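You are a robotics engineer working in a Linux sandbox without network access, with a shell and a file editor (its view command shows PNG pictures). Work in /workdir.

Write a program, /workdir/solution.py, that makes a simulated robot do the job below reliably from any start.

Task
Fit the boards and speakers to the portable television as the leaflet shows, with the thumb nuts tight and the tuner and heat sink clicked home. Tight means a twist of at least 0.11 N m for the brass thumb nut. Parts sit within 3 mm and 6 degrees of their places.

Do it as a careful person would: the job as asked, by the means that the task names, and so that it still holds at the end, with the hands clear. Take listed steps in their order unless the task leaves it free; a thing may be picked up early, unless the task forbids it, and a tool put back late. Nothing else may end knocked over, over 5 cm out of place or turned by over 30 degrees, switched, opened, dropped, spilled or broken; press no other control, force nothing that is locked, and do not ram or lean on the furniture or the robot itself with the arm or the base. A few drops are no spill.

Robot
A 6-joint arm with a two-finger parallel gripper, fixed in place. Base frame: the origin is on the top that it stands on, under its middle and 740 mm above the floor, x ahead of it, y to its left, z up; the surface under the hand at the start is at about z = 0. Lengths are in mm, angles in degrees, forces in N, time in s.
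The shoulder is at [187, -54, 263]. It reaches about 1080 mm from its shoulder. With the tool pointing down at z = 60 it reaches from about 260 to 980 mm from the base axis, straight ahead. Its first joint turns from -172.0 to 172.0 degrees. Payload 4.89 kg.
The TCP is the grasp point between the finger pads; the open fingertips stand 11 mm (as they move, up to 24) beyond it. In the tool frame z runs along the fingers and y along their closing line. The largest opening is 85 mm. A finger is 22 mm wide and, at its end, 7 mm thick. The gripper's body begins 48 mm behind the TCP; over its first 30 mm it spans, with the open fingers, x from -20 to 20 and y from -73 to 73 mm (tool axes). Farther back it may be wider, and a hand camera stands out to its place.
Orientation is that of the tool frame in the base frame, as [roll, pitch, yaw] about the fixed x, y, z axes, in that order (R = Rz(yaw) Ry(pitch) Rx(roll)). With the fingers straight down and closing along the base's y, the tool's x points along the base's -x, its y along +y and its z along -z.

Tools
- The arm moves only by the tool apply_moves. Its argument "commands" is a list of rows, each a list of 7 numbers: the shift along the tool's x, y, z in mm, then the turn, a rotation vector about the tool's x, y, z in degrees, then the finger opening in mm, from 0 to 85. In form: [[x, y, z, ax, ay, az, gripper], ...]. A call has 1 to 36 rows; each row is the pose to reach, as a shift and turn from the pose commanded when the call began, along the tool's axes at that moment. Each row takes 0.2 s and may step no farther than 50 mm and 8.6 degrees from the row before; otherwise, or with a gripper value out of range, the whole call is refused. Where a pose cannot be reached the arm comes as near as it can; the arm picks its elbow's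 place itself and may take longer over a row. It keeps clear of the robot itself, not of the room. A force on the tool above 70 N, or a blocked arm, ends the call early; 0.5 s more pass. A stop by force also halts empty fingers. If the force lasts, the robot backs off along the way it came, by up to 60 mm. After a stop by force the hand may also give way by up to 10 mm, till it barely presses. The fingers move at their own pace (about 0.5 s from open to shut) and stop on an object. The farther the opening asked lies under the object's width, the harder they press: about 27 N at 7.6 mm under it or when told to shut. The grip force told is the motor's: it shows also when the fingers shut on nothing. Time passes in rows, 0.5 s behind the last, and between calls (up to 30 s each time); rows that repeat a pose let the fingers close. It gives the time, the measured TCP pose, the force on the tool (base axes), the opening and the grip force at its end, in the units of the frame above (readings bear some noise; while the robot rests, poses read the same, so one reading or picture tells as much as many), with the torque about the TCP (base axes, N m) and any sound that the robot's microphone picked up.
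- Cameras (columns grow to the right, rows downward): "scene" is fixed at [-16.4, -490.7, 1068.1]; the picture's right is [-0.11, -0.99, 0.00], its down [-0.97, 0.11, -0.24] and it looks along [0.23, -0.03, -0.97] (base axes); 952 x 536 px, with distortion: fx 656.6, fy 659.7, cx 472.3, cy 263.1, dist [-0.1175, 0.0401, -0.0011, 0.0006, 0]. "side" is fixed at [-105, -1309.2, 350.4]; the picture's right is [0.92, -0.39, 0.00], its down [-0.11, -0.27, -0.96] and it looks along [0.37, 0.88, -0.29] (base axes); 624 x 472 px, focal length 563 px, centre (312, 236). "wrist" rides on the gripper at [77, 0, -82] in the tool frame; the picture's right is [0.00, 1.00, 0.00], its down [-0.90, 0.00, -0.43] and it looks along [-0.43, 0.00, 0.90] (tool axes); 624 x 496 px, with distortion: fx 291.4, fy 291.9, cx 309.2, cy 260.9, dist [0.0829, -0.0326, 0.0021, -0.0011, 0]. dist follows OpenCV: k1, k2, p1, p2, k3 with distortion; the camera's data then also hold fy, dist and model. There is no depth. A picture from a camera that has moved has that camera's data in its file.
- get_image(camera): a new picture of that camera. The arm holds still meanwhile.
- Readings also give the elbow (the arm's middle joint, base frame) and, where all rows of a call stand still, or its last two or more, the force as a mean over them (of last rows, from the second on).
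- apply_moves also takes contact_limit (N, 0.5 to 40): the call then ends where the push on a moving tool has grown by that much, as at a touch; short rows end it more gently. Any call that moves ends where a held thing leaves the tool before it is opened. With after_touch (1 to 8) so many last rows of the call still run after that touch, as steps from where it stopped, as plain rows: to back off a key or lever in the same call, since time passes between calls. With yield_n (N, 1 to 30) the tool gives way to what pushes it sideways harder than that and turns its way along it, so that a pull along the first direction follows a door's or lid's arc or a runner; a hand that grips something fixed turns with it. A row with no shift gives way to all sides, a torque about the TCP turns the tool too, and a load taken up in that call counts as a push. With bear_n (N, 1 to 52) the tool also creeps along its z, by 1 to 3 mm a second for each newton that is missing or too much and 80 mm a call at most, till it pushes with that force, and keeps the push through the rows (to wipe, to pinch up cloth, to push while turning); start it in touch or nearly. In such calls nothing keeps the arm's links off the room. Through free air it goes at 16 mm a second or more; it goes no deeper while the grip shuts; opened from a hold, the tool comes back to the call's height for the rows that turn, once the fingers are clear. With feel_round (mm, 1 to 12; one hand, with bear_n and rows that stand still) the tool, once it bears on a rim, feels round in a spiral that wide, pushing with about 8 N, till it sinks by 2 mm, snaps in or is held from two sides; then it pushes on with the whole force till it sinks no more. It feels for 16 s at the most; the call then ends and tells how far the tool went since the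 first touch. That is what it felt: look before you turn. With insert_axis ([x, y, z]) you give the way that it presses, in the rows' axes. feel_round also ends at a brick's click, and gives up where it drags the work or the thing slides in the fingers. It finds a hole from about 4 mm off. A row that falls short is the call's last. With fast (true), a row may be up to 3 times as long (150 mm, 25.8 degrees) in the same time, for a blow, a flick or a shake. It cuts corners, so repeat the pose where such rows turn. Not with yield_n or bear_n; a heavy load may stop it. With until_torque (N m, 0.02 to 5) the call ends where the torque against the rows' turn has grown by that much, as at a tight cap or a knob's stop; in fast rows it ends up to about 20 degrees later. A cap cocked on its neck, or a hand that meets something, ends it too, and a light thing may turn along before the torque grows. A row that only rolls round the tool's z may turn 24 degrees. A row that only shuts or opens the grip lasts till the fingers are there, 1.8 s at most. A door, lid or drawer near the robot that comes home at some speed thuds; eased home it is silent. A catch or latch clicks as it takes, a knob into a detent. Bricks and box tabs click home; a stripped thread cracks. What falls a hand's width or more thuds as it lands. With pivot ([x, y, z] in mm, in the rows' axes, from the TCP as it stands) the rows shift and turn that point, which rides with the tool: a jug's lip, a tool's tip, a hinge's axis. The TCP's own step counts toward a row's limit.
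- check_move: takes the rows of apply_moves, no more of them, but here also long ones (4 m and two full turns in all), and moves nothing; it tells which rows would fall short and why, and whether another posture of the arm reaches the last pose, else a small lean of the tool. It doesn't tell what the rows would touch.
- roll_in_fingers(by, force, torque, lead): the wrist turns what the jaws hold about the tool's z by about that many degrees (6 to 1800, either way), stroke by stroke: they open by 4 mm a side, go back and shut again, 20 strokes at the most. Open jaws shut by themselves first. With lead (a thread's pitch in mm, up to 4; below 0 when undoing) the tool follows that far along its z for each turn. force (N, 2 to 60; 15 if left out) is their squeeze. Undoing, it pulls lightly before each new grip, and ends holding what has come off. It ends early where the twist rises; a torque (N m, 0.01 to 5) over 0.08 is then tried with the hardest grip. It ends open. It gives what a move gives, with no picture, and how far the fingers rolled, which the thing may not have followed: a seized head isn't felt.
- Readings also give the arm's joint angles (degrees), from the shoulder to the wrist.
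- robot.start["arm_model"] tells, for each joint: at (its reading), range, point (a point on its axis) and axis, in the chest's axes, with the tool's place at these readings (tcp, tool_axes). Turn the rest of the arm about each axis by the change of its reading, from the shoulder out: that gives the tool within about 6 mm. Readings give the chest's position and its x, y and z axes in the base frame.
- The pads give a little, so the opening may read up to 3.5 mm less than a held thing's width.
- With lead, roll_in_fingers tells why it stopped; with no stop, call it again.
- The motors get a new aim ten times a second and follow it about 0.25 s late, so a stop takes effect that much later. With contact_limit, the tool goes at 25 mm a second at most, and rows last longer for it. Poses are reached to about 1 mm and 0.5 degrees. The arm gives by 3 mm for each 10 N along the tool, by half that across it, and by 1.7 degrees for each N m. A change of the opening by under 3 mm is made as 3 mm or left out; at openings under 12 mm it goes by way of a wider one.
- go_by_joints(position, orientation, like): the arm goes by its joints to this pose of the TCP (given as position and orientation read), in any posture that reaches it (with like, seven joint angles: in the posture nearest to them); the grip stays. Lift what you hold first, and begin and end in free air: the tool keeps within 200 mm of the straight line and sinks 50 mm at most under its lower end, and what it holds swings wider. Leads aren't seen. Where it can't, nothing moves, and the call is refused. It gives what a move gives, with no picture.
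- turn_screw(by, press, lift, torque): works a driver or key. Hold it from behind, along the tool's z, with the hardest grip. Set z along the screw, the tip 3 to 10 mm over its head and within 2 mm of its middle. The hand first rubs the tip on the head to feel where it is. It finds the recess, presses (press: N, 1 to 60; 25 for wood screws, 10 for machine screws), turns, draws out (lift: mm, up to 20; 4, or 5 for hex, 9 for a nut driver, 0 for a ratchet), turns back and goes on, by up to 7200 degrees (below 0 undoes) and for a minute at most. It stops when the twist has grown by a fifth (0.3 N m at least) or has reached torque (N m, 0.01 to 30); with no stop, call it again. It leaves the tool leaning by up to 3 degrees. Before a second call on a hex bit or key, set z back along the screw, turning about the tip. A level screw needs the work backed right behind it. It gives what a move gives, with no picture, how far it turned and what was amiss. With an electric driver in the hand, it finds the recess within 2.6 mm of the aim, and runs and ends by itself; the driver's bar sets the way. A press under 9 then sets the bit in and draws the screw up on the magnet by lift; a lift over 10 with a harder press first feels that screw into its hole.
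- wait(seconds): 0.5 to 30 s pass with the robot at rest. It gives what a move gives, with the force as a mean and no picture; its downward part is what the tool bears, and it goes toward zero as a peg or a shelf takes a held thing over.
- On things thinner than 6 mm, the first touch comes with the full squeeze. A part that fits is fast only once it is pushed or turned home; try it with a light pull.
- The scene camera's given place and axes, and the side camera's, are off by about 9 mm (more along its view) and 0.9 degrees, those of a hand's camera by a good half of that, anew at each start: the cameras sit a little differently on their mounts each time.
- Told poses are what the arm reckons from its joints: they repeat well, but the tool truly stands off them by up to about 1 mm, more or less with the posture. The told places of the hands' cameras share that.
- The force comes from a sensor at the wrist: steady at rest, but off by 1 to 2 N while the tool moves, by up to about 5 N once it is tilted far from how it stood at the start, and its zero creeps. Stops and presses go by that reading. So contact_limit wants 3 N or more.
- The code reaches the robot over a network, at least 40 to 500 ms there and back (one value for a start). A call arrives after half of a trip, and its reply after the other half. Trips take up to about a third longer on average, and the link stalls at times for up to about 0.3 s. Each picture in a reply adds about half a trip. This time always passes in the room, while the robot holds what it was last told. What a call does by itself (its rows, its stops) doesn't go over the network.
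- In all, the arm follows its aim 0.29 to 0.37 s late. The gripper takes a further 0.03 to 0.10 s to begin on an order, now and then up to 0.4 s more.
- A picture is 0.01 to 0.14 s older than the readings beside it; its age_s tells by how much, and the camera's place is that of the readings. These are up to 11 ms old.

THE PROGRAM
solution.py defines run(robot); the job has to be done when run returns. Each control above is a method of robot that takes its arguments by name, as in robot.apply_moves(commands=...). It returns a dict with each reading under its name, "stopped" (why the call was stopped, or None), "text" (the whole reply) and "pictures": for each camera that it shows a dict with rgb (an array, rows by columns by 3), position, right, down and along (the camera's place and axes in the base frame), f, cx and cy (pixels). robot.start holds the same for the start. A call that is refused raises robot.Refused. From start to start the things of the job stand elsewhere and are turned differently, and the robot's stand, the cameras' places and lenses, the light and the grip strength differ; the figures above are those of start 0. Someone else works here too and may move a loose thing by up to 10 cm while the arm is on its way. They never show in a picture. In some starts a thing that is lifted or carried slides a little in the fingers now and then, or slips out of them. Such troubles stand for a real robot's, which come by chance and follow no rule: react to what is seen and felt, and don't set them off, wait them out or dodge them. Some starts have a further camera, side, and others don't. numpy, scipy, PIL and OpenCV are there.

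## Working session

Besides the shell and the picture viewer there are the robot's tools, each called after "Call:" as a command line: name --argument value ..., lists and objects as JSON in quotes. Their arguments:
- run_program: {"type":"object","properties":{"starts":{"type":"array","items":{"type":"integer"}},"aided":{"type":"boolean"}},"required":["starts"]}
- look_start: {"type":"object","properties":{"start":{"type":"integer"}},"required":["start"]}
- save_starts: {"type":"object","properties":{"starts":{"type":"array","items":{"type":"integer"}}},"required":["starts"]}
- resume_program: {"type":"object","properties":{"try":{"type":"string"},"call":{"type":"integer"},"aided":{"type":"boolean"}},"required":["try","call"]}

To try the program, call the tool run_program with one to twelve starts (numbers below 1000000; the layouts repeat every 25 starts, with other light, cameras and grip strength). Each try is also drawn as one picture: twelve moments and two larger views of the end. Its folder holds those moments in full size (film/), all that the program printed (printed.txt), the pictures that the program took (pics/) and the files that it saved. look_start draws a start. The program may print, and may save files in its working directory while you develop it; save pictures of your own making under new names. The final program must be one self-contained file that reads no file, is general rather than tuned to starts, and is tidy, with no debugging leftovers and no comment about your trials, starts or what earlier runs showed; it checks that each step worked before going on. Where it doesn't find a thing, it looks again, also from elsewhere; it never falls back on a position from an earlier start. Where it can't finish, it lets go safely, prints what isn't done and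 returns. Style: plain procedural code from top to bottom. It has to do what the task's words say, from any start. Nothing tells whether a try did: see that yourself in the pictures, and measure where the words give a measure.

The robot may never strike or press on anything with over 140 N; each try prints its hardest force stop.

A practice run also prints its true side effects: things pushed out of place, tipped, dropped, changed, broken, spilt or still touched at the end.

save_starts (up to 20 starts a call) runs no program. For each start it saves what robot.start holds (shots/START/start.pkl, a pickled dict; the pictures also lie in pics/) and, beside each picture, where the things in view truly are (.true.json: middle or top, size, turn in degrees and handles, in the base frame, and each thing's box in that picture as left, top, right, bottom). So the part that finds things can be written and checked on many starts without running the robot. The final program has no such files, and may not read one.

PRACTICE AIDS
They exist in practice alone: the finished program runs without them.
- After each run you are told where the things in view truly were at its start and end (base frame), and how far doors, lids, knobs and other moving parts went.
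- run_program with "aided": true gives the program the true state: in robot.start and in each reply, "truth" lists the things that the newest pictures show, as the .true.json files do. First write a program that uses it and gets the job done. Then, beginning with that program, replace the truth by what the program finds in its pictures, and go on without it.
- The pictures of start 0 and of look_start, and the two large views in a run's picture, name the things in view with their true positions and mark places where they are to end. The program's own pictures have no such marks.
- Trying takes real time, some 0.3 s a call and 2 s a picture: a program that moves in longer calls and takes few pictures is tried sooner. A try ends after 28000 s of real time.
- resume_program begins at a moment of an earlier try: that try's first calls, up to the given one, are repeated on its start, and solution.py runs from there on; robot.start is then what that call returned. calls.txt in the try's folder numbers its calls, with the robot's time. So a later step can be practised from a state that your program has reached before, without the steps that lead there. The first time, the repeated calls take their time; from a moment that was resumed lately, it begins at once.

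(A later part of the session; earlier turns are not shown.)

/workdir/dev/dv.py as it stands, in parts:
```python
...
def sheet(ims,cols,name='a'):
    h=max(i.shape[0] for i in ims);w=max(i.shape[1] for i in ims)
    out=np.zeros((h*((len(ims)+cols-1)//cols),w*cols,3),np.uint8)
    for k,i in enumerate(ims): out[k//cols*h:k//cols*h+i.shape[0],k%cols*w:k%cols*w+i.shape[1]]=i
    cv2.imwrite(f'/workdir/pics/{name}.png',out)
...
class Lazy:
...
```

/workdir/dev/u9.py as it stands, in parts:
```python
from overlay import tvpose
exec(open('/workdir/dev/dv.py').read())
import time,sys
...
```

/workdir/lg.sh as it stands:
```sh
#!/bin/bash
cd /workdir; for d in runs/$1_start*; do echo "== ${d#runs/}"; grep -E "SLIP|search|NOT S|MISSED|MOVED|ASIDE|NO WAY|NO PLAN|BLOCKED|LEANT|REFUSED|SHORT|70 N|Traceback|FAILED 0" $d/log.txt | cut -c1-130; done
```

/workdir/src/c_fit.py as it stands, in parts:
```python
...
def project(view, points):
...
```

Call:
run_program --starts '[381,400,401,402,403,411,412,414,416,418,419,421]'

```text
start 381: the program ran to its end; ended at 1615 s after 526 calls; force stops 0; side effects: none; picture: runs/032_start381/film.png
truly, at the start (base frame, mm): white spacer middle [259.0, -815.0, 6.0], turned 58.0 degrees; blue bush middle [139.0, -557.0, 5.0], turned 76.0 degrees; white spacer middle [98.0, -592.0, 6.0], turned -72.0 degrees; blue bush middle [104.0, -775.0, 5.0], turned -103.0 degrees; white spacer middle [247.0, -657.0, 6.0], turned 15.0 degrees; blue bush middle [97.0, -628.0, 5.0], turned -60.0 degrees; white spacer middle [236.0, -615.0, 6.0], turned 133.0 degrees; blue bush middle [266.0, -693.0, 5.0], turned 119.0 degrees; slim speaker middle [422.0, 56.0, 12.0], turned -139.0 degrees; slim speaker middle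 [399.0, -678.0, 12.0], turned -108.0 degrees; brown supply board middle [282.0, -130.0, 28.0], turned 0.0 degrees; green signal board middle [282.0, -40.0, 23.0], turned 0.0 degrees; brass thumb nut middle [405.0, -776.0, 7.0], turned -57.0 degrees; brass thumb nut middle [315.0, -842.0, 7.0], turned -151.0 degrees; brass thumb nut middle [479.0, -652.0, 7.0], turned -25.0 degrees; brass thumb nut middle [506.0, -695.0, 7.0], turned 44.0 degrees
truly, at the end (base frame, mm): white spacer middle [315.0, -528.0, 40.0], turned 105.0 degrees; blue bush middle [239.0, -250.0, 39.0], turned 70.0 degrees; white spacer middle [316.0, -352.0, 40.0], turned -42.0 degrees; blue bush middle [239.0, -530.0, 39.0], turned -132.0 degrees; white spacer middle [387.0, -428.0, 40.0], turned 44.0 degrees; blue bush middle [239.0, -350.0, 39.0], turned -75.0 degrees; blue bush middle [239.0, -430.0, 39.0], turned 168.0 degrees; slim speaker middle [239.0, -300.0, 47.0], turned 90.0 degrees; slim speaker middle [240.0, -480.0, 47.0], turned -90.0 degrees; brown supply board middle [387.0, -340.0, 58.0], turned -90.0 degrees; green signal board middle [315.0, -440.0, 53.0], turned -90.0 degrees; brass thumb nut middle [315.0, -352.0, 54.0], turned -159.0 degrees; brass thumb nut middle [315.0, -528.0, 54.0], turned -160.0 degrees; brass thumb nut middle [387.0, -252.0, 54.0], turned -34.0 degrees; brass thumb nut middle [387.0, -428.0, 54.0], turned -35.0 degrees; silver tuner middle [302.0, -410.0, 56.0], turned -90.0 degrees
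All parts are fitted.

start 400: the program ran to its end; ended at 1625 s after 548 calls; force stops 0; side effects: none; picture: runs/032_start400/film.png
truly, at the start (base frame, mm): white spacer middle [198.0, -813.0, 6.0], turned -177.0 degrees; blue bush middle [41.0, -798.0, 5.0], turned 176.0 degrees; white spacer middle [145.0, -792.0, 6.0], turned -52.0 degrees; blue bush middle [64.0, -655.0, 5.0], turned -121.0 degrees; white spacer middle [173.0, -682.0, 6.0], turned -92.0 degrees; blue bush middle [73.0, -570.0, 5.0], turned 80.0 degrees; white spacer middle [104.0, -631.0, 6.0], turned -170.0 degrees; blue bush middle [108.0, -876.0, 5.0], turned -144.0 degrees; slim speaker middle [411.0, -191.0, 12.0], turned 164.0 degrees; slim speaker middle [316.0, -737.0, 12.0], turned 166.0 degrees; brown supply board middle [232.0, -180.0, 28.0], turned 0.0 degrees; green signal board middle [232.0, -90.0, 23.0], turned 0.0 degrees; brass thumb nut middle [324.0, -799.0, 7.0], turned -24.0 degrees; brass thumb nut middle [280.0, -801.0, 7.0], turned -101.0 degrees; brass thumb nut middle [239.0, -671.0, 7.0], turned -133.0 degrees; brass thumb nut middle [383.0, -846.0, 7.0], turned -92.0 degrees
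truly, at the end (base frame, mm): white spacer middle [265.0, -578.0, 40.0], turned 171.0 degrees; blue bush middle [189.0, -480.0, 39.0], turned 130.0 degrees; white spacer middle [265.0, -402.0, 40.0], turned -82.0 degrees; blue bush middle [189.0, -400.0, 39.0], turned -139.0 degrees; white spacer middle [337.0, -479.0, 40.0], turned -90.0 degrees; blue bush middle [189.0, -300.0, 39.0], turned 64.0 degrees; white spacer middle [337.0, -302.0, 40.0], turned -141.0 degrees; blue bush middle [189.0, -580.0, 39.0], turned -80.0 degrees; slim speaker middle [189.0, -350.0, 47.0], turned 90.0 degrees; slim speaker middle [190.0, -530.0, 47.0], turned 90.0 degrees; brown supply board middle [338.0, -390.0, 58.0], turned -90.0 degrees; green signal board middle [265.0, -490.0, 53.0], turned -90.0 degrees; brass thumb nut middle [337.0, -478.0, 54.0], turned -96.0 degrees; brass thumb nut middle [265.0, -402.0, 54.0], turned 176.0 degrees; brass thumb nut middle [337.0, -302.0, 54.0], turned -94.0 degrees; brass thumb nut middle [265.0, -578.0, 54.0], turned -124.0 degrees
All parts are fitted.

start 401: the program ran to its end; ended at 1567 s after 563 calls; force stops 0; side effects: none; picture: runs/032_start401/film.png
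truly, at the start (base frame, mm): white spacer middle [439.0, -286.0, 6.0], turned 89.0 degrees; blue bush middle [627.0, -261.0, 5.0], turned -102.0 degrees; white spacer middle [763.0, -471.0, 6.0], turned 19.0 degrees; blue bush middle [442.0, -346.0, 5.0], turned -175.0 degrees; white spacer middle [660.0, -295.0, 6.0], turned 11.0 degrees; blue bush middle [636.0, -503.0, 5.0], turned -163.0 degrees; white spacer middle [486.0, -305.0, 6.0], turned -39.0 degrees; blue bush middle [574.0, -290.0, 5.0], turned -131.0 degrees; slim speaker middle [372.0, 327.0, 12.0], turned -61.0 degrees; slim speaker middle [792.0, -183.0, 12.0], turned -44.0 degrees; brown supply board middle [291.0, 107.0, 28.0], turned 45.0 degrees; green signal board middle [228.0, 171.0, 23.0], turned 45.0 degrees; brass thumb nut middle [848.0, -81.0, 7.0], turned 82.0 degrees; brass thumb nut middle [695.0, -241.0, 7.0], turned 95.0 degrees; brass thumb nut middle [636.0, -208.0, 7.0], turned -78.0 degrees; brass thumb nut middle [689.0, -172.0, 7.0], turned 131.0 degrees
truly, at the end (base frame, mm): white spacer middle [452.0, 96.0, 40.0], turned 86.0 degrees; blue bush middle [473.0, -135.0, 39.0], turned -101.0 degrees; white spacer middle [596.0, -150.0, 40.0], turned -3.0 degrees; blue bush middle [346.0, -8.0, 39.0], turned -174.0 degrees; white spacer middle [576.0, -29.0, 40.0], turned 13.0 degrees; blue bush middle [544.0, -206.0, 39.0], turned -147.0 degrees; white spacer middle [471.0, -26.0, 40.0], turned -38.0 degrees; blue bush middle [417.0, -79.0, 39.0], turned -117.0 degrees; slim speaker middle [381.0, -43.0, 47.0], turned -45.0 degrees; slim speaker middle [509.0, -170.0, 47.0], turned -45.0 degrees; brown supply board middle [514.0, 33.0, 58.0], turned -45.0 degrees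; green signal board middle [534.0, -88.0, 53.0], turned -45.0 degrees; brass thumb nut middle [596.0, -151.0, 54.0], turned 28.0 degrees; brass thumb nut middle [472.0, -26.0, 54.0], turned 42.0 degrees; brass thumb nut middle [452.0, 95.0, 54.0], turned -102.0 degrees; brass thumb nut middle [576.0, -29.0, 55.0], turned 144.0 degrees
All parts are fitted.

start 402: the program ran to its end; ended at 1618 s after 523 calls; force stops 0; side effects: none; picture: runs/032_start402/film.png
truly, at the start (base frame, mm): white spacer middle [182.0, -644.0, 6.0], turned 125.0 degrees; blue bush middle [139.0, -574.0, 5.0], turned 167.0 degrees; white spacer middle [207.0, -608.0, 6.0], turned -66.0 degrees; blue bush middle [136.0, -803.0, 5.0], turned 129.0 degrees; white spacer middle [172.0, -712.0, 6.0], turned -39.0 degrees; blue bush middle [243.0, -624.0, 5.0], turned -122.0 degrees; white spacer middle [20.0, -584.0, 6.0], turned -26.0 degrees; blue bush middle [44.0, -490.0, 5.0], turned -89.0 degrees; slim speaker middle [453.0, -101.0, 12.0], turned -107.0 degrees; slim speaker middle [493.0, -681.0, 12.0], turned 174.0 degrees; brown supply board middle [282.0, -130.0, 28.0], turned 0.0 degrees; green signal board middle [334.0, 34.0, 18.0], turned 70.0 degrees; brass thumb nut middle [286.0, -706.0, 7.0], turned 22.0 degrees; brass thumb nut middle [297.0, -630.0, 7.0], turned 60.0 degrees; brass thumb nut middle [410.0, -740.0, 7.0], turned 51.0 degrees; brass thumb nut middle [389.0, -680.0, 7.0], turned 90.0 degrees
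truly, at the end (base frame, mm): white spacer middle [387.0, -428.0, 40.0], turned 170.0 degrees; blue bush middle [239.0, -350.0, 39.0], turned 151.0 degrees; white spacer middle [387.0, -252.0, 40.0], turned -23.0 degrees; blue bush middle [239.0, -530.0, 39.0], turned 172.0 degrees; white spacer middle [315.0, -528.0, 40.0], turned -4.0 degrees; blue bush middle [239.0, -430.0, 39.0], turned -89.0 degrees; white spacer middle [315.0, -353.0, 40.0], turned 32.0 degrees; blue bush middle [239.0, -250.0, 39.0], turned -88.0 degrees; slim speaker middle [239.0, -300.0, 47.0], turned -90.0 degrees; slim speaker middle [239.0, -480.0, 47.0], turned 90.0 degrees; brown supply board middle [387.0, -340.0, 58.0], turned -90.0 degrees; green signal board middle [315.0, -441.0, 53.0], turned -90.0 degrees; brass thumb nut middle [315.0, -352.0, 54.0], turned -35.0 degrees; brass thumb nut middle [387.0, -252.0, 54.0], turned 89.0 degrees; brass thumb nut middle [315.0, -528.0, 55.0], turned 77.0 degrees; brass thumb nut middle [387.0, -428.0, 54.0], turned 108.0 degrees
All parts are fitted.

start 403: the program ran to its end; ended at 1603 s after 513 calls; force stops 0; side effects: none; picture: runs/032_start403/film.png
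truly, at the start (base frame, mm): white spacer middle [141.0, -630.0, 6.0], turned -37.0 degrees; blue bush middle [1.0, -566.0, 5.0], turned 127.0 degrees; white spacer middle [93.0, -557.0, 6.0], turned 162.0 degrees; blue bush middle [152.0, -516.0, 5.0], turned 55.0 degrees; white spacer middle [139.0, -694.0, 6.0], turned -42.0 degrees; blue bush middle [167.0, -758.0, 5.0], turned 151.0 degrees; white spacer middle [187.0, -658.0, 6.0], turned -44.0 degrees; blue bush middle [270.0, -620.0, 5.0], turned -4.0 degrees; slim speaker middle [484.0, -108.0, 12.0], turned -25.0 degrees; slim speaker middle [418.0, -698.0, 12.0], turned -82.0 degrees; brown supply board middle [282.0, -130.0, 28.0], turned 0.0 degrees; green signal board middle [334.0, 33.0, 7.0], turned 179.0 degrees; brass thumb nut middle [316.0, -619.0, 7.0], turned 88.0 degrees; brass thumb nut middle [298.0, -806.0, 7.0], turned -125.0 degrees; brass thumb nut middle [436.0, -598.0, 7.0], turned 1.0 degrees; brass thumb nut middle [526.0, -684.0, 7.0], turned 155.0 degrees
truly, at the end (base frame, mm): white spacer middle [315.0, -351.0, 40.0], turned 8.0 degrees; blue bush middle [239.0, -250.0, 39.0], turned 98.0 degrees; white spacer middle [315.0, -529.0, 40.0], turned -11.0 degrees; blue bush middle [239.0, -530.0, 39.0], turned -163.0 degrees; white spacer middle [387.0, -428.0, 40.0], turned -14.0 degrees; blue bush middle [239.0, -350.0, 39.0], turned 23.0 degrees; slim speaker middle [239.0, -300.0, 47.0], turned -90.0 degrees; slim speaker middle [239.0, -480.0, 47.0], turned -90.0 degrees; brown supply board middle [387.0, -340.0, 58.0], turned -90.0 degrees; green signal board middle [315.0, -440.0, 53.0], turned -90.0 degrees; brass thumb nut middle [387.0, -428.0, 54.0], turned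 97.0 degrees; brass thumb nut middle [315.0, -528.0, 54.0], turned 164.0 degrees; brass thumb nut middle [387.0, -252.0, 55.0], turned -48.0 degrees; brass thumb nut middle [315.0, -352.0, 54.0], turned 56.0 degrees; silver tuner middle [302.0, -410.0, 56.0], turned -90.0 degrees; black heat sink middle [309.0, -471.0, 57.0], turned 90.0 degrees
All parts are fitted.

start 411: the program ran to its end; ended at 1438 s after 530 calls; force stops 0; side effects: none; picture: runs/032_start411/film.png
truly, at the start (base frame, mm): white spacer middle [505.0, -156.0, 6.0], turned -113.0 degrees; blue bush middle [493.0, -110.0, 5.0], turned 20.0 degrees; white spacer middle [227.0, -41.0, 6.0], turned -33.0 degrees; blue bush middle [372.0, -213.0, 5.0], turned -104.0 degrees; white spacer middle [418.0, -44.0, 6.0], turned -120.0 degrees; blue bush middle [292.0, -212.0, 5.0], turned 173.0 degrees; white spacer middle [318.0, -118.0, 6.0], turned 146.0 degrees; blue bush middle [376.0, -247.0, 5.0], turned -178.0 degrees; slim speaker middle [1013.0, -428.0, 12.0], turned 25.0 degrees; slim speaker middle [286.0, -464.0, 12.0], turned 87.0 degrees; brown supply board middle [870.0, -282.0, 28.0], turned -90.0 degrees; green signal board middle [1020.0, -281.0, 11.0], turned 178.0 degrees; brass thumb nut middle [395.0, -348.0, 7.0], turned 64.0 degrees; brass thumb nut middle [343.0, -498.0, 7.0], turned 43.0 degrees; brass thumb nut middle [201.0, -301.0, 7.0], turned 175.0 degrees; brass thumb nut middle [304.0, -559.0, 7.0], turned 98.0 degrees
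truly, at the end (base frame, mm): white spacer middle [748.0, -387.0, 40.0], turned -83.0 degrees; blue bush middle [750.0, -239.0, 39.0], turned 19.0 degrees; white spacer middle [648.0, -315.0, 40.0], turned -106.0 degrees; slim speaker middle [701.0, -239.0, 47.0], turned 0.0 degrees; slim speaker middle [520.0, -239.0, 47.0], turned 180.0 degrees; brown supply board middle [660.0, -387.0, 58.0], turned 180.0 degrees; green signal board middle [561.0, -315.0, 53.0], turned 180.0 degrees; brass thumb nut middle [748.0, -387.0, 54.0], turned 106.0 degrees; brass thumb nut middle [572.0, -387.0, 54.0], turned 67.0 degrees; brass thumb nut middle [472.0, -315.0, 54.0], turned 166.0 degrees; brass thumb nut middle [648.0, -315.0, 54.0], turned 99.0 degrees; silver tuner middle [591.0, -302.0, 56.0], turned 180.0 degrees; black heat sink middle [530.0, -309.0, 57.0], turned 180.0 degrees; television leaflet middle [592.0, -568.0, 133.0], turned 178.0 degrees
All parts are fitted.

start 412: the program ran to its end; ended at 1410 s after 505 calls; force stops 0; side effects: none; picture: runs/032_start412/film.png
truly, at the start (base frame, mm): white spacer middle [516.0, -119.0, 6.0], turned 106.0 degrees; blue bush middle [300.0, -264.0, 5.0], turned 167.0 degrees; white spacer middle [441.0, -75.0, 6.0], turned 141.0 degrees; blue bush middle [608.0, -65.0, 5.0], turned 162.0 degrees; white spacer middle [604.0, -139.0, 6.0], turned 79.0 degrees; blue bush middle [529.0, -78.0, 5.0], turned 72.0 degrees; white spacer middle [483.0, -248.0, 6.0], turned 26.0 degrees; blue bush middle [469.0, -141.0, 5.0], turned -161.0 degrees; slim speaker middle [993.0, -448.0, 12.0], turned -144.0 degrees; slim speaker middle [405.0, -432.0, 12.0], turned 176.0 degrees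; brown supply board middle [970.0, -282.0, 28.0], turned -90.0 degrees; green signal board middle [1060.0, -282.0, 23.0], turned -90.0 degrees; brass thumb nut middle [330.0, -326.0, 7.0], turned 118.0 degrees; brass thumb nut middle [438.0, -498.0, 7.0], turned -15.0 degrees; brass thumb nut middle [314.0, -371.0, 7.0], turned 128.0 degrees; brass thumb nut middle [376.0, -365.0, 7.0], turned -115.0 degrees
truly, at the end (base frame, mm): white spacer middle [748.0, -315.0, 40.0], turned 138.0 degrees; blue bush middle [570.0, -239.0, 39.0], turned -135.0 degrees; white spacer middle [572.0, -315.0, 40.0], turned 140.0 degrees; blue bush middle [850.0, -239.0, 39.0], turned 101.0 degrees; white spacer middle [848.0, -387.0, 40.0], turned 111.0 degrees; blue bush middle [750.0, -239.0, 39.0], turned 102.0 degrees; white spacer middle [672.0, -387.0, 40.0], turned 54.0 degrees; blue bush middle [670.0, -239.0, 39.0], turned -130.0 degrees; slim speaker middle [799.0, -239.0, 47.0], turned -180.0 degrees; slim speaker middle [620.0, -239.0, 47.0], turned -180.0 degrees; brown supply board middle [760.0, -387.0, 58.0], turned 180.0 degrees; green signal board middle [661.0, -315.0, 53.0], turned -180.0 degrees; brass thumb nut middle [748.0, -315.0, 54.0], turned 135.0 degrees; brass thumb nut middle [848.0, -387.0, 54.0], turned -4.0 degrees; brass thumb nut middle [572.0, -315.0, 54.0], turned 115.0 degrees; brass thumb nut middle [672.0, -387.0, 54.0], turned -84.0 degrees
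All parts are fitted.

start 414: the program ran to its end; ended at 1520 s after 513 calls; force stops 1, the hardest at 70 N; side effects: none; picture: runs/032_start414/film.png
truly, at the start (base frame, mm): white spacer middle [464.0, -110.0, 6.0], turned 3.0 degrees; blue bush middle [316.0, -234.0, 5.0], turned 24.0 degrees; white spacer middle [471.0, -204.0, 6.0], turned -118.0 degrees; blue bush middle [546.0, -288.0, 5.0], turned 63.0 degrees; white spacer middle [351.0, -274.0, 6.0], turned -60.0 degrees; blue bush middle [439.0, -163.0, 5.0], turned 69.0 degrees; white spacer middle [410.0, -270.0, 6.0], turned 49.0 degrees; blue bush middle [431.0, -306.0, 5.0], turned -68.0 degrees; slim speaker middle [309.0, 510.0, 12.0], turned 77.0 degrees; slim speaker middle [683.0, -131.0, 12.0], turned 72.0 degrees; brown supply board middle [150.0, 249.0, 28.0], turned 45.0 degrees; green signal board middle [53.0, 376.0, 10.0], turned -60.0 degrees; brass thumb nut middle [565.0, -153.0, 7.0], turned 138.0 degrees; brass thumb nut middle [746.0, 35.0, 7.0], turned 161.0 degrees; brass thumb nut middle [724.0, 90.0, 7.0], turned 110.0 degrees; brass thumb nut middle [651.0, -52.0, 7.0], turned -174.0 degrees
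truly, at the end (base frame, mm): white spacer middle [310.0, 237.0, 40.0], turned 2.0 degrees; blue bush middle [275.0, 63.0, 39.0], turned 23.0 degrees; white spacer middle [435.0, 113.0, 40.0], turned -117.0 degrees; blue bush middle [403.0, -64.0, 39.0], turned 109.0 degrees; white spacer middle [331.0, 115.0, 40.0], turned -59.0 degrees; blue bush middle [205.0, 134.0, 39.0], turned 74.0 degrees; white spacer middle [455.0, -9.0, 40.0], turned 50.0 degrees; blue bush middle [332.0, 6.0, 39.0], turned -64.0 degrees; slim speaker middle [240.0, 98.0, 47.0], turned 135.0 degrees; slim speaker middle [367.0, -30.0, 47.0], turned -45.0 degrees; brown supply board middle [373.0, 175.0, 58.0], turned -45.0 degrees; green signal board middle [393.0, 53.0, 53.0], turned -45.0 degrees; brass thumb nut middle [330.0, 115.0, 54.0], turned 116.0 degrees; brass thumb nut middle [455.0, -9.0, 54.0], turned 91.0 degrees; brass thumb nut middle [310.0, 237.0, 54.0], turned 149.0 degrees; brass thumb nut middle [435.0, 112.0, 54.0], turned -152.0 degrees
All parts are fitted.

start 416: the program ran to its end; ended at 1770 s after 564 calls; force stops 1, the hardest at 70 N; side effects: none; picture: runs/032_start416/film.png
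truly, at the start (base frame, mm): white spacer middle [359.0, -245.0, 6.0], turned -19.0 degrees; blue bush middle [443.0, -222.0, 5.0], turned 121.0 degrees; white spacer middle [473.0, -108.0, 6.0], turned -99.0 degrees; blue bush middle [391.0, -182.0, 5.0], turned -21.0 degrees; white spacer middle [366.0, -141.0, 6.0], turned -67.0 degrees; blue bush middle [556.0, -232.0, 5.0], turned -30.0 degrees; white spacer middle [461.0, -328.0, 6.0], turned -120.0 degrees; blue bush middle [519.0, -331.0, 5.0], turned 116.0 degrees; slim speaker middle [216.0, 403.0, 12.0], turned 147.0 degrees; slim speaker middle [736.0, 105.0, 12.0], turned 69.0 degrees; brown supply board middle [150.0, 249.0, 28.0], turned 45.0 degrees; green signal board middle [86.0, 313.0, 23.0], turned 45.0 degrees; brass thumb nut middle [700.0, -53.0, 7.0], turned -104.0 degrees; brass thumb nut middle [654.0, -97.0, 7.0], turned -63.0 degrees; brass thumb nut middle [574.0, -69.0, 7.0], turned 116.0 degrees; brass thumb nut middle [620.0, -49.0, 7.0], turned -84.0 degrees
truly, at the end (base frame, mm): white spacer middle [330.0, 115.0, 40.0], turned -17.0 degrees; blue bush middle [275.0, 63.0, 39.0], turned 123.0 degrees; white spacer middle [435.0, 113.0, 40.0], turned -100.0 degrees; blue bush middle [204.0, 133.0, 39.0], turned 27.0 degrees; white spacer middle [310.0, 236.0, 40.0], turned -66.0 degrees; blue bush middle [332.0, 6.0, 39.0], turned 31.0 degrees; white spacer middle [455.0, -9.0, 40.0], turned -117.0 degrees; blue bush middle [402.0, -64.0, 39.0], turned 160.0 degrees; slim speaker middle [240.0, 98.0, 47.0], turned -45.0 degrees; slim speaker middle [367.0, -30.0, 47.0], turned -45.0 degrees; brown supply board middle [373.0, 174.0, 58.0], turned -45.0 degrees; green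 signal board middle [393.0, 53.0, 53.0], turned -45.0 degrees; brass thumb nut middle [455.0, -9.0, 54.0], turned -93.0 degrees; brass thumb nut middle [330.0, 115.0, 54.0], turned -100.0 degrees; brass thumb nut middle [310.0, 237.0, 54.0], turned 168.0 degrees; brass thumb nut middle [435.0, 112.0, 54.0], turned -108.0 degrees
All parts are fitted.

start 418: the program ran to its end; ended at 1843 s after 642 calls; force stops 0; side effects: none; picture: runs/032_start418/film.png
truly, at the start (base frame, mm): white spacer middle [424.0, -264.0, 6.0], turned -139.0 degrees; blue bush middle [326.0, -155.0, 5.0], turned 30.0 degrees; white spacer middle [415.0, -201.0, 6.0], turned 161.0 degrees; blue bush middle [486.0, -121.0, 5.0], turned -38.0 degrees; white spacer middle [490.0, -294.0, 6.0], turned -97.0 degrees; blue bush middle [447.0, -175.0, 5.0], turned -94.0 degrees; white spacer middle [534.0, -335.0, 6.0], turned 44.0 degrees; blue bush middle [356.0, -277.0, 5.0], turned 29.0 degrees; slim speaker middle [164.0, 523.0, 12.0], turned -50.0 degrees; slim speaker middle [658.0, -53.0, 12.0], turned -50.0 degrees; brown supply board middle [150.0, 249.0, 28.0], turned 45.0 degrees; green signal board middle [86.0, 313.0, 23.0], turned 45.0 degrees; brass thumb nut middle [653.0, -213.0, 7.0], turned 57.0 degrees; brass thumb nut middle [561.0, -27.0, 7.0], turned 21.0 degrees; brass thumb nut middle [653.0, 28.0, 7.0], turned -46.0 degrees; brass thumb nut middle [760.0, 46.0, 7.0], turned 55.0 degrees
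truly, at the end (base frame, mm): white spacer middle [435.0, 112.0, 40.0], turned -140.0 degrees; blue bush middle [205.0, 134.0, 39.0], turned 35.0 degrees; white spacer middle [310.0, 237.0, 40.0], turned 160.0 degrees; blue bush middle [275.0, 63.0, 39.0], turned 94.0 degrees; white spacer middle [330.0, 115.0, 40.0], turned -127.0 degrees; blue bush middle [332.0, 6.0, 39.0], turned -66.0 degrees; white spacer middle [454.0, -9.0, 40.0], turned 70.0 degrees; blue bush middle [402.0, -65.0, 39.0], turned 73.0 degrees; slim speaker middle [241.0, 98.0, 47.0], turned -45.0 degrees; slim speaker middle [367.0, -29.0, 47.0], turned -45.0 degrees; brown supply board middle [373.0, 174.0, 58.0], turned -45.0 degrees; green signal board middle [392.0, 52.0, 53.0], turned -45.0 degrees; brass thumb nut middle [455.0, -9.0, 55.0], turned 14.0 degrees; brass thumb nut middle [310.0, 237.0, 55.0], turned 79.0 degrees; brass thumb nut middle [435.0, 112.0, 54.0], turned -35.0 degrees; brass thumb nut middle [330.0, 115.0, 54.0], turned 3.0 degrees
All parts are fitted.

start 419: the program ran to its end; ended at 2199 s after 763 calls; force stops 0; side effects: none; picture: runs/032_start419/film.png
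truly, at the start (base frame, mm): white spacer middle [565.0, -388.0, 6.0], turned 155.0 degrees; blue bush middle [387.0, -488.0, 5.0], turned 19.0 degrees; white spacer middle [532.0, -443.0, 6.0], turned 147.0 degrees; blue bush middle [603.0, -449.0, 5.0], turned 105.0 degrees; white spacer middle [401.0, -549.0, 6.0], turned -109.0 degrees; blue bush middle [418.0, -332.0, 5.0], turned -122.0 degrees; white spacer middle [682.0, -560.0, 6.0], turned 53.0 degrees; blue bush middle [609.0, -648.0, 5.0], turned -18.0 degrees; slim speaker middle [356.0, 299.0, 12.0], turned 61.0 degrees; slim speaker middle [762.0, -292.0, 12.0], turned -49.0 degrees; brown supply board middle [256.0, 1.0, 28.0], turned 45.0 degrees; green signal board middle [164.0, 158.0, 18.0], turned -35.0 degrees; brass thumb nut middle [635.0, -297.0, 7.0], turned -29.0 degrees; brass thumb nut middle [709.0, -224.0, 7.0], turned -135.0 degrees; brass thumb nut middle [720.0, -426.0, 7.0], turned 49.0 degrees; brass thumb nut middle [695.0, -297.0, 7.0], turned -52.0 degrees
truly, at the end (base frame, mm): white spacer middle [417.0, -11.0, 40.0], turned -23.0 degrees; blue bush middle [381.0, -184.0, 39.0], turned 62.0 degrees; white spacer middle [542.0, -135.0, 40.0], turned 141.0 degrees; blue bush middle [438.0, -241.0, 39.0], turned 121.0 degrees; white spacer middle [437.0, -132.0, 40.0], turned -77.0 degrees; blue bush middle [310.0, -114.0, 39.0], turned -93.0 degrees; white spacer middle [561.0, -257.0, 40.0], turned 97.0 degrees; blue bush middle [508.0, -312.0, 39.0], turned 42.0 degrees; slim speaker middle [474.0, -276.0, 47.0], turned -45.0 degrees; slim speaker middle [346.0, -149.0, 47.0], turned -45.0 degrees; brown supply board middle [478.0, -73.0, 58.0], turned -45.0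 degrees; green signal board middle [498.0, -194.0, 53.0], turned -45.0 degrees; brass thumb nut middle [416.0, -11.0, 54.0], turned 0.0 degrees; brass thumb nut middle [541.0, -135.0, 54.0], turned 178.0 degrees; brass thumb nut middle [561.0, -257.0, 55.0], turned 2.0 degrees; brass thumb nut middle [436.0, -132.0, 54.0], turned -89.0 degrees
All parts are fitted.

start 421: the program ran to its end; ended at 1496 s after 537 calls; force stops 0; side effects: none; picture: runs/032_start421/film.png
truly, at the start (base frame, mm): white spacer middle [241.0, -735.0, 6.0], turned -43.0 degrees; blue bush middle [94.0, -692.0, 5.0], turned 171.0 degrees; white spacer middle [99.0, -545.0, 6.0], turned -160.0 degrees; blue bush middle [111.0, -510.0, 5.0], turned 21.0 degrees; white spacer middle [185.0, -692.0, 6.0], turned 105.0 degrees; blue bush middle [193.0, -657.0, 5.0], turned -106.0 degrees; white spacer middle [227.0, -842.0, 6.0], turned -147.0 degrees; blue bush middle [260.0, -633.0, 5.0], turned -180.0 degrees; slim speaker middle [515.0, -100.0, 12.0], turned -155.0 degrees; slim speaker middle [591.0, -690.0, 12.0], turned 28.0 degrees; brown supply board middle [118.0, -364.0, 12.0], turned 69.0 degrees; green signal board middle [317.0, 25.0, 16.0], turned -180.0 degrees; brass thumb nut middle [291.0, -832.0, 7.0], turned -13.0 degrees; brass thumb nut middle [413.0, -641.0, 7.0], turned -79.0 degrees; brass thumb nut middle [366.0, -598.0, 7.0], turned 55.0 degrees; brass thumb nut middle [437.0, -801.0, 7.0], turned 120.0 degrees
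truly, at the end (base frame, mm): white spacer middle [315.0, -352.0, 40.0], turned -55.0 degrees; blue bush middle [239.0, -530.0, 39.0], turned -156.0 degrees; white spacer middle [387.0, -252.0, 40.0], turned -159.0 degrees; blue bush middle [239.0, -250.0, 39.0], turned 22.0 degrees; white spacer middle [387.0, -428.0, 40.0], turned 102.0 degrees; white spacer middle [315.0, -528.0, 40.0], turned -177.0 degrees; blue bush middle [239.0, -350.0, 39.0], turned -131.0 degrees; slim speaker middle [239.0, -300.0, 47.0], turned 90.0 degrees; slim speaker middle [240.0, -481.0, 47.0], turned 90.0 degrees; brown supply board middle [387.0, -341.0, 58.0], turned -90.0 degrees; green signal board middle [315.0, -440.0, 53.0], turned -90.0 degrees; brass thumb nut middle [315.0, -528.0, 54.0], turned -62.0 degrees; brass thumb nut middle [387.0, -428.0, 54.0], turned -59.0 degrees; brass thumb nut middle [387.0, -252.0, 54.0], turned 15.0 degrees; brass thumb nut middle [315.0, -352.0, 54.0], turned 26.0 degrees; silver tuner middle [302.0, -410.0, 56.0], turned -90.0 degrees
All parts are fitted.
```

```bash
cd /workdir; ./lg.sh 032 | cut -c1-170 | grep -v "search " | head -70; for s in 032_start414 032_start416 027_start343; do echo $s; grep -B5 -A4 "above 70\|over 70\|force on the tool rose\|! .*70" runs/$s/log.txt | cut -c1-230 | head -24; done
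```

```text
== 032_start381
[307 1074] MOVED
== 032_start400
[101 195] NOT SEATED
[116 219] NOT SEEN white spacer
[384 1321] BLOCKED 6.24
[475 1504] SLIP [ 113.7 -865.   107.6  -32.9  179.9]
== 032_start401
[116 208] SLIP [ 765.9 -468.5  108.3   45.2  155.9]
[133 238] CARRY FAILED 0 None 11.9 [ 748.3 -485.4   38.8 -134.7  145.7]
[138 258] PUT ASIDE [ 500.86 -333.94    0.21  179.98    0.13] 10.51
[373 1257] SLIP [ 719.4 -302.1  109.2   55.5  179.9]
== 032_start402
[110 232] MOVED
== 032_start403
== 032_start411
[478 1321] PUT ASIDE [ 570.15 -117.02    2.58    0.19    0.28] 0
== 032_start412
== 032_start414
[349 1232]   ! apply_moves stopped in row 9: the force on the tool passed its limit at 70 N (the readings are from after the stop)
== 032_start416
[342 1280] PUT ASIDE [ 557.6  -164.34    0.68 -179.62    0.09] 0
[370 1344]   ! apply_moves stopped in row 8: the force on the tool passed its limit at 70 N (the readings are from after the stop)
[384 1376] MOVED
[428 1465] BLOCKED 20.33
[452 1511] BLOCKED 18.02
[520 1634] BLOCKED 10.98
[524 1642] NOT SEATED
== 032_start418
[96 190] SLIP [335.2 116.7 109.5  15.1 156.2]
[112 221] MISSED
[220 442] SLIP [ 170.6  317.1  108.8 -148.6  179.9]
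[338 978] SLIP [348.1 113.8 166.3  47.  168.1]
[355 1015] CARRY FAILED 0 None 18.5 [378.1 127.4  78.5  44.2 146.8]
[360 1034] PUT ASIDE [ 502.55 -276.61   -0.07 -149.67    0.4 ] 10.08
[515 1603] SLIP [436.7 -41.7 114.2  60.3 156.2]
[563 1691] BLOCKED 16.39
[613 1791] BLOCKED 7.16
== 032_start419
[50 95] SLIP [ 525.4 -150.8  114.    60.1  156.9]
[69 135] MISSED
[98 194] BLOCKED 22.47
[102 210] NOT SEATED
[116 239] CARRY FAILED 0 None 11.9 [411.8   -1.2   68.8  -75.   179.68]
[139 334] MISSED
[170 397] BLOCKED 23.49
[174 410] NOT SEATED
[194 447] BLOCKED 16.98
[198 464] NOT SEATED
[212 496] CARRY FAILED 0 None 11.9 [413.    -2.3   68.6  104.3  179.29]
[217 542] PUT ASIDE [ 376.16 -407.92    7.64  -54.93   89.96] 0.99
[233 579] CARRY FAILED 0 None 11.9 [ 390.  -422.    35.1  -45.3  134.4]
[237 600] PUT ASIDE [ 380.18 -411.95    0.06   -0.      0.12] 8.0
[277 683] MISSED
[304 740] NOT SEATED
[310 748] NOT SEEN white spacer
== 032_start421
[283 794] MOVED
032_start414
[338 1216] creep [ 0.11 -0.02 -0.23] [-0.4, -0.4, -0.1]  None
[341 1221] hand [ 0.19 -0.32  0.4  -0.09  0.06  0.09] 0.6  36.0
[341 1221] tv [-0.49 -0.2   0.19  0.01  0.04  0.04] 0.69
[343 1225] creep [0.04 0.04 5.26] [-0.5, 0.7, 0.4] stopped in row 6: the force on None
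[348 1232] creep [-0.23  0.24 -0.14] [0.1, 0.3, 0.4]  None
[349 1232]   ! apply_moves stopped in row 9: the force on the tool passed its limit at 70 N (the readings are from after the stop); the commanded pose is now the measured one snap  [366.  70.  88.]
[349 1235] creep [ 0.77  0.24 18.26] [-0.1, -0.1, 0.9] stopped in row 9: the force on snap
[353 1238] KEPT 11
[358 1247] look heat sink [596.    -8.89   0.    78.51   0.  ] 0.71 grip 0.0 30 cost 4.05 1
[359 1247] recheck [ 598.2    -9.1     0.   -101.96    0.  ] [-0.23  2.19  0.    0.    0.   -0.46] 0.62
032_start416
[358 1321] creep [ 0.13 -0.27 -0.21] [-0.7, 0.4, 0.9]  None
[362 1331] hand [-0.11 -0.09  0.1   0.27  0.01 -0.01] 0.52  36.0
[362 1331] tv [-0.16  0.24  0.3   0.01  0.04 -0.02] 0.77
[364 1335] creep [ 0.14 -0.34  4.73] [-0.3, 0.0, 4.0] stopped in row 6: the force on None
[369 1344] creep [ 0.38  0.11 -0.02] [-0.6, 0.7, 0.8]  None
[370 1344]   ! apply_moves stopped in row 8: the force on the tool passed its limit at 70 N (the readings are from after the stop); the commanded pose is now the measured one snap  [366.  67.  88.]
[370 1346] creep [ 0.18 -0.09 18.38] [0.0, 0.3, 1.5] stopped in row 8: the force on snap
[374 1350] KEPT 11
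[383 1376] look heat sink [160.93 187.57   0.   134.64   0.  ] 0.51 grip 75.5 40.98 cost 82.5 -1
[384 1376] recheck [162.55 186.81   0.   -45.26   0.  ] [1.68 0.62 0.   0.   0.   0.09] 0.34
027_start343
[337 1284] creep [-0.26  0.26 -0.47] [-0.3, 0.7, -0.1]  None
[340 1290] hand [ 0.21  0.01 -0.18  0.02 -0.12 -0.17] 0.64  36.1
[340 1290] tv [-0.24  0.34  0.09  0.02  0.04  0.02] 0.75
[342 1295] creep [0.39 0.24 4.52] [-0.2, 0.3, 0.9] stopped in row 7: the force on None
[347 1304] creep [-0.28 -0.15  0.1 ] [0.1, 0.3, 0.8]  None
[348 1304]   ! apply_moves stopped in row 8: the force on the tool passed its limit at 70 N (the readings are from after the stop); the commanded pose is now the measured one snap  [366.  69.  88.]
[348 1306] creep [ 0.32 -0.25 18.7 ] [0.3, 0.5, 0.7] stopped in row 8: the force on snap
[352 1310] KEPT 11
[357 1320] look heat sink [ 575.11 -176.41    0.     59.11    0.  ] 0.75 grip 0.0 30 cost 4.13 1
[358 1320] hover [ 575.42 -176.12    0.   -123.14    0.  ] 0.65
--
[494 1641] hand [-0.08  0.03 -0.09 -0.06 -0.02  0.  ] 0.35  13.7
[494 1641] tv [-0.19 -0.42 -0.04 -0.02  0.01  0.04] 0.71
[496 1646] creep [-0.18 -0.38 20.43] [0.4, -0.7, 1.5] stopped in row 6: the force on None
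[497 1647] creep [-0.08 -0.28 20.03] [-0.8, -0.5, 1.5] stopped in row 4: the force on None
[497 1647] BLOCKED 16.03
[498 1647]   ! apply_moves stopped in row 3: the force on the tool passed its limit at 70 N (the readings are from after the stop); the commanded pose is now the measured one None  [331.   6.  60.]
[498 1651] felt [ -0.59  -0.59 -17.4 ] [-0.1, -1.2, 2.3] stopped in row 3: the force on the tool passed its limit at 70 N (the readings are from after the stop); the commanded pose is now the measured one
[501 1655] tv [-0.44 -0.01  0.03 -0.    0.02  0.03] 0.63
[501 1655] seat [ 0.19  0.07 -0.43 -0.02  0.18  0.  ] 0.54 0.51
[504 1658] KEPT 15
```

```bash
cd /workdir; awk '/KEPT 0$/,/KEPT 2$/' runs/032_start419/log.txt | grep -v "survey\|creep\| tv \|  ! " | cut -c1-175 | sed 's/white spacer/sp/; s/  */ /g' | head -120
```

```text
[37 66] KEPT 0
[42 82] look sp [ 565.34 -387.52 0. 0. 0. ] 0.91 grip 16.0 13 cost 22.31 1
[43 82] recheck [ 565.7 -386.98 0. -120. 0. ] [-0.64 0.04 0. 0. 0. 0. ] 0.88
[46 88] grip 12.9 36.2 [-0.2, 0.5, -0.3]
[47 88] recheck [ 565.01 -387.24 0.44 -120. 0. ] [ 0.03 -0.42 0.77 0. 0. 0. ] 0.92
[50 95] CARRY FAILED 15 stopped in row 22: the held thing left the tool; the commanded pose is now the measured one 3.7 [ 525.4 -150.8 114. 60.1 156.9]
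[50 95] SLIP [ 525.4 -150.8 114. 60.1 156.9]
[56 104] search sp 3 4 37 [(0.8, [546.0, -175.0, 40.0])]
[62 115] stray sp [(95, 0.24), (88, 0.23), (90, 0.21), (3, 0.2), (2, 0.2), (39, 0.19), (1, 0.17)] [ 541.23 -169.72 36.12 119.42 95.14] 0.48
[64 129] look sp [ 541.22 -169.7 40.5 119.42 90.01] 0.48 grip 90.5 13.0 cost 119.19 1
[65 129] recheck [ 541.42 -169.33 40.58 -61.07 89.97] [-0.08 0.35 -0.22 -0.14 -0.03 0. ] 0.49
[68 135] grip 11.9 29.3 [1.7, 0.0, 0.2]
[69 135] recheck [ 541.38 -169.35 40.56 119.05 90.07] [ 0. 0.02 -0. 0. -0. 0. ] 0.17
[69 135] MISSED
[78 151] search sp 3 4 37 [(0.36, [545.0, -175.0, 40.0])]
[84 163] stray sp [(3, 0.25), (2, 0.24), (92, 0.22), (2, 0.21), (90, 0.2), (46, 0.17), (46, 0.17)] [ 543.24 -174.6 33.13 0.04 3.19] 0.46
[86 174] look sp [ 543.43 -174.88 34. 0. 0. ] 0.46 grip 16.0 13 cost 21.82 1
[87 174] recheck [ 542.92 -173.68 34. -75. 0. ] [-1.29 -0.18 0. -0. -0. -0. ] 0.5
[90 180] grip 12.2 33.6 [-0.9, 0.8, -0.1]
[91 180] recheck [ 543.38 -174.03 33.32 -75. 0. ] [ 0. 0.33 -0.01 -0. -0. -0. ] 0.47
[95 188] hand [-0.04 -0.12 0.6 0.07 0.01 -0. ] 0.21 12.2
[98 194] BLOCKED 22.47
[99 207] felt [ -3.78 9.6 -24.2 ] [-1.1, 1.5, 1.5] stopped in row 3: it sank and bears again, or is held from two sides; the commanded pose is now the measured one
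[102 210] seat [-0. -0. -0.03 -0. 0. -0. ] 0.04 0.03
[102 210] NOT SEATED
[108 218] stray sp [(87, 0.32), (94, 0.31), (87, 0.3), (6, 0.26), (1, 0.24), (43, 0.23), (42, 0.22)] [406.19 -2.86 40.36 14.75 86.99] 0.76
[110 232] look sp [406.18 -2.86 40.5 14.75 90. ] 0.76 grip 64.0 12.0 cost 243.23 1
[111 232] recheck [406.14 -2.84 40.51 14.67 89.95] [-0.01 0.03 -0.03 -0.33 -0.05 0. ] 0.85
[114 237] grip 11.9 36.0 [0.2, 0.4, 0.6]
[115 237] recheck [406.07 -2.63 40.81 14.72 89.92] [-0.25 0.26 0.09 -0.01 0.06 -0. ] 0.68
[116 239] CARRY FAILED 0 None 11.9 [411.8 -1.2 68.8 -75. 179.68]
[118 272] CARRY FAILED 1 stopped in row 12: the held thing left the tool; the commanded pose is now the measured one 3.1 [ 449.6 -145.1 108.7 -97.4 179.9]
[125 288] search sp 3 4 37 [(0.83, [436.0, -118.0, 40.0])]
[131 302] stray sp [(92, 0.27), (4, 0.27), (96, 0.23), (4, 0.23), (43, 0.2), (43, 0.17), (91, 0.17)] [ 441.33 -108.58 40.48 -2.55 92.49] 0.62
[136 330] look sp [ 441.34 -108.58 40.5 -2.55 90. ] 0.62 grip 90.5 13.0 cost 158.05 -1
[137 330] recheck [ 441.38 -108.29 40.5 174.71 90.17] [ 0. 0.29 -0.02 -0.35 -0.17 -0. ] 0.52
[139 334] MISSED
[150 354] search sp 3 4 37 [(0.35, [434.0, -107.0, 40.0])]
[156 366] stray sp [(43, 0.28), (6, 0.28), (5, 0.28), (42, 0.27), (6, 0.24), (92, 0.23), (96, 0.22)] [ 435.18 -101.47 37.69 -90.03 42.55] 0.48
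[158 377] look sp [ 435.18 -101.47 37.69 -90.03 42.55] 0.48 grip 16.0 13 cost 25.45 1
[159 377] recheck [ 435.37 -101.82 37.74 -91.3 42.66] [ 0.22 0.19 0.28 -0.11 0.11 -0. ] 0.45
[162 383] grip 12.2 29.4 [0.8, -0.6, 0.6]
[163 383] recheck [ 434.99 -101.91 37.32 -91.3 42.65] [ 0.22 -0.38 0.02 0.01 0.04 0. ] 0.44
[167 391] hand [-0.13 0.02 -0.13 0. -0.01 -0. ] 0.2 11.9
[170 397] BLOCKED 23.49
[171 407] felt [ -0.73 -6.09 -24.5 ] [-0.9, -0.3, 0.2] stopped in row 3: it sank and bears again, or is held from two sides; the commanded pose is now the measured one
[174 410] seat [ 0.01 0.04 -0.62 -0.05 0.01 0. ] 0.06 0.63
[174 410] NOT SEATED
[180 417] stray sp [(41, 0.23), (94, 0.22), (95, 0.22), (43, 0.21), (88, 0.2), (3, 0.16), (2, 0.16)] [415.42 -13.22 37.83 -90.03 40.69] 0.46
[182 429] look sp [415.42 -13.22 37.83 -90.03 40.69] 0.46 grip 16.0 13 cost 27.67 1
[183 429] recheck [415.59 -14.25 36.78 89.01 41.88] [-1.46 -0.19 -0.13 0.15 -1.19 0. ] 0.44
[186 435] grip 11.9 28.5 [1.0, -0.2, 0.6]
[187 435] recheck [415.75 -14.34 36.26 89.01 42.09] [-0.21 -0.09 -0. 0. -0.04 -0. ] 0.3
[191 441] hand [ 0.09 -0.1 -5.91 -0.07 -0.02 -0. ] 0.27 SLID 11.9
[194 447] BLOCKED 16.98
[195 460] felt [ -3.34 8.12 -25.2 ] [-0.3, -0.6, 0.5] stopped in row 3: it sank and bears again, or is held from two sides; the commanded pose is now the measured one
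[198 464] seat [ 0.1 0.03 2.68 -0.04 0.13 0. ] 0.07 2.7
[198 464] NOT SEATED
[204 471] stray sp [(92, 0.33), (89, 0.33), (44, 0.25), (4, 0.23), (45, 0.2), (43, 0.19), (85, 0.19)] [418.88 -0.61 40.75 15.08 92.05] 0.78
[206 488] look sp [418.88 -0.61 40.5 15.08 90. ] 0.78 grip 64.0 12.0 cost 235.39 1
[207 488] recheck [ 419.22 -0.39 40.42 -165.02 89.98] [ 0.08 -0.12 -0.38 0.35 -0.02 -0. ] 0.63
[210 494] grip 11.9 34.8 [0.2, -0.1, 0.3]
[211 494] recheck [419.02 -0.74 40.43 14.59 90.47] [-0.11 0.17 0.01 -0. 0.01 -0. ] 0.84
[212 496] CARRY FAILED 0 None 11.9 [413. -2.3 68.6 104.3 179.29]
[216 536] hand [ 0.19 -0.19 0.35 0. 0. 0. ] 0.41 11.9
[217 542] PUT ASIDE [ 376.16 -407.92 7.64 -54.93 89.96] 0.99
[225 554] stray sp [(89, 0.5), (89, 0.5), (92, 0.49), (4, 0.43), (4, 0.42), (94, 0.37), (43, 0.34)] [ 376.61 -407.8 6.37 -45.45 88.97] 0.86
[227 571] look sp [ 376.61 -407.8 6.5 -45.45 90. ] 0.86 grip 90.5 13.0 cost 122.2 1
[228 571] recheck [ 376.55 -407.98 6.2 134.61 90.5 ] [ 0.3 -0.17 0.09 -0.01 0.5 -0. ] 0.69
[231 577] grip 11.9 27.5 [1.5, -1.3, 0.9]
[232 577] recheck [ 376.29 -408. 6.36 134.61 90.57] [ 0.1 -0.18 -0. 0. 0.02 -0. ] 0.8
[233 579] CARRY FAILED 0 None 11.9 [ 390. -422. 35.1 -45.3 134.4]
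[236 593] hand [-0.15 0.04 0.1 0.06 -0.02 0. ] 0.51 11.9
[237 600] PUT ASIDE [ 380.18 -411.95 0.06 -0. 0.12] 8.0
[245 612] stray sp [(1, 0.65), (1, 0.65), (1, 0.65), (1, 0.65), (90, 0.36), (89, 0.35), (92, 0.34)] [ 380.84 -412.02 1.01 0. 0.82] 0.88
[247 626] look sp [ 380.93 -412.03 0. 0. 0. ] 0.88 grip 16.0 13 cost 23.33 1
[248 626] recheck [ 380.79 -412.35 0. -105. 0. ] [ 0.34 -0.05 0. -0. -0. 0. ] 0.7
[251 631] grip 12.9 30.0 [-0.4, -0.1, 0.2]
[252 631] recheck [ 380.47 -412. 0.72 -105. 0. ] [ 0.02 -0.48 0.35 -0. -0. 0. ] 0.84
[256 642] hand [ 0.14 0.06 -0.26 -0.09 0.01 0. ] 0.43 12.9
[261 651] seat [ 0.03 0.12 0.06 -0.15 0.04 -0. ] 0.18 0.18
[264 655] KEPT 1
[270 665] stray sp [(1, 0.66), (1, 0.66), (1, 0.66), (1, 0.66), (90, 0.37), (91, 0.36), (41, 0.36)] [ 532.03 -442.4 1.06 -0. 1.2 ] 0.92
[272 677] look sp [ 532.04 -442.28 0. -0. 0. ] 0.92 grip 16.0 13 cost 21.76 1
[273 677] recheck [ 532.68 -442.31 0. -150. 0. ] [-0.53 0.35 0. -0. 0. 0. ] 0.9
[276 683] grip 3.1 0.0 [0.7, -0.9, -0.1]
[277 683] recheck [ 532.09 -442.35 0.06 -150. 0. ] [ 0.01 -0.19 0.15 -0. -0. 0. ] 0.26
[277 683] MISSED
[288 701] stray sp [(1, 0.67), (1, 0.67), (1, 0.67), (88, 0.39), (90, 0.39), (3, 0.39), (42, 0.36)] [ 487.1 -506.02 0.05 -0. 0.76] 0.9
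[290 714] look sp [ 487.15 -505.96 0. -0. 0. ] 0.9 grip 16.0 13 cost 21.93 1
[291 714] recheck [ 487.54 -506.05 0. -15. 0. ] [ 0.4 0.02 0. 0. -0. 0. ] 0.97
[294 720] grip 12.2 30.4 [1.0, -1.5, 0.7]
[295 720] recheck [ 487.42 -505.91 0.19 -15. 0. ] [ 0.08 0.13 0.26 0. -0. 0. ] 0.64
[299 730] hand [-0.01 -0.11 0.03 -0.01 0.01 0. ] 0.3 12.2
[304 740] seat [-0.17 0.08 2.68 -0.07 -0.22 0. ] 0.47 2.72
[304 740] NOT SEATED
[310 748] stray sp [(3, 0.17), (1, 0.16), (46, 0.14), (47, 0.13), (47, 0.13), (96, 0.11), (2, 0.1)] [ 541.99 -134.94 34.2 0.04 3.15] 0.56
[310 748] stray sp [(1, 0.16), (46, 0.13), (46, 0.13), (2, 0.12), (45, 0.11), (90, 0.11), (2, 0.1)] [ 541.55 -134.74 34.13 -44.87 1.44] 0.54
[310 748] NOT SEEN sp
[313 764] search sp 2 3 264 [(0.67, [540.0, -136.0, 40.0])]
[319 777] stray sp [(2, 0.28), (3, 0.21), (5, 0.2), (4, 0.19), (85, 0.19), (90, 0.17), (45, 0.16)] [ 541.24 -134.38 34.1 -0.02 2.19] 0.65
[322 788] KEPT 2
```

```bash
cd /workdir; cat > /tmp/t2.py <<'E'
exec(open('/workdir/dev/dv.py').read())
L=Lazy('032_start419');ims=[]
for calls,pt in (((59,62),(541,-170,40)),((81,84),(543,-174,40)),((128,131),(441,-108,40)),((153,156),(435,-101,40)),((177,180),(415,-13,40)),((307,310),(541,-135,40))):
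  for c in [c for c in L.F if calls[0]-2<=c<=calls[1]][-2:]:
    v=L[c];p=project(v,np.array([pt],float))[0];z=4
    M=np.array([[z,0,125-p[0]*z],[0,z,125-p[1]*z]]);im=cv2.warpAffine(v.rgb[:,:,::-1].astype(np.uint8),M,(250,250),flags=cv2.INTER_CUBIC);cv2.putText(im,str(c),(5,20),0,.6,(0,0,255),1);ims.append(im)
sheet(ims,6)
E
python3 /tmp/t2.py
```

```text
(no output)
```

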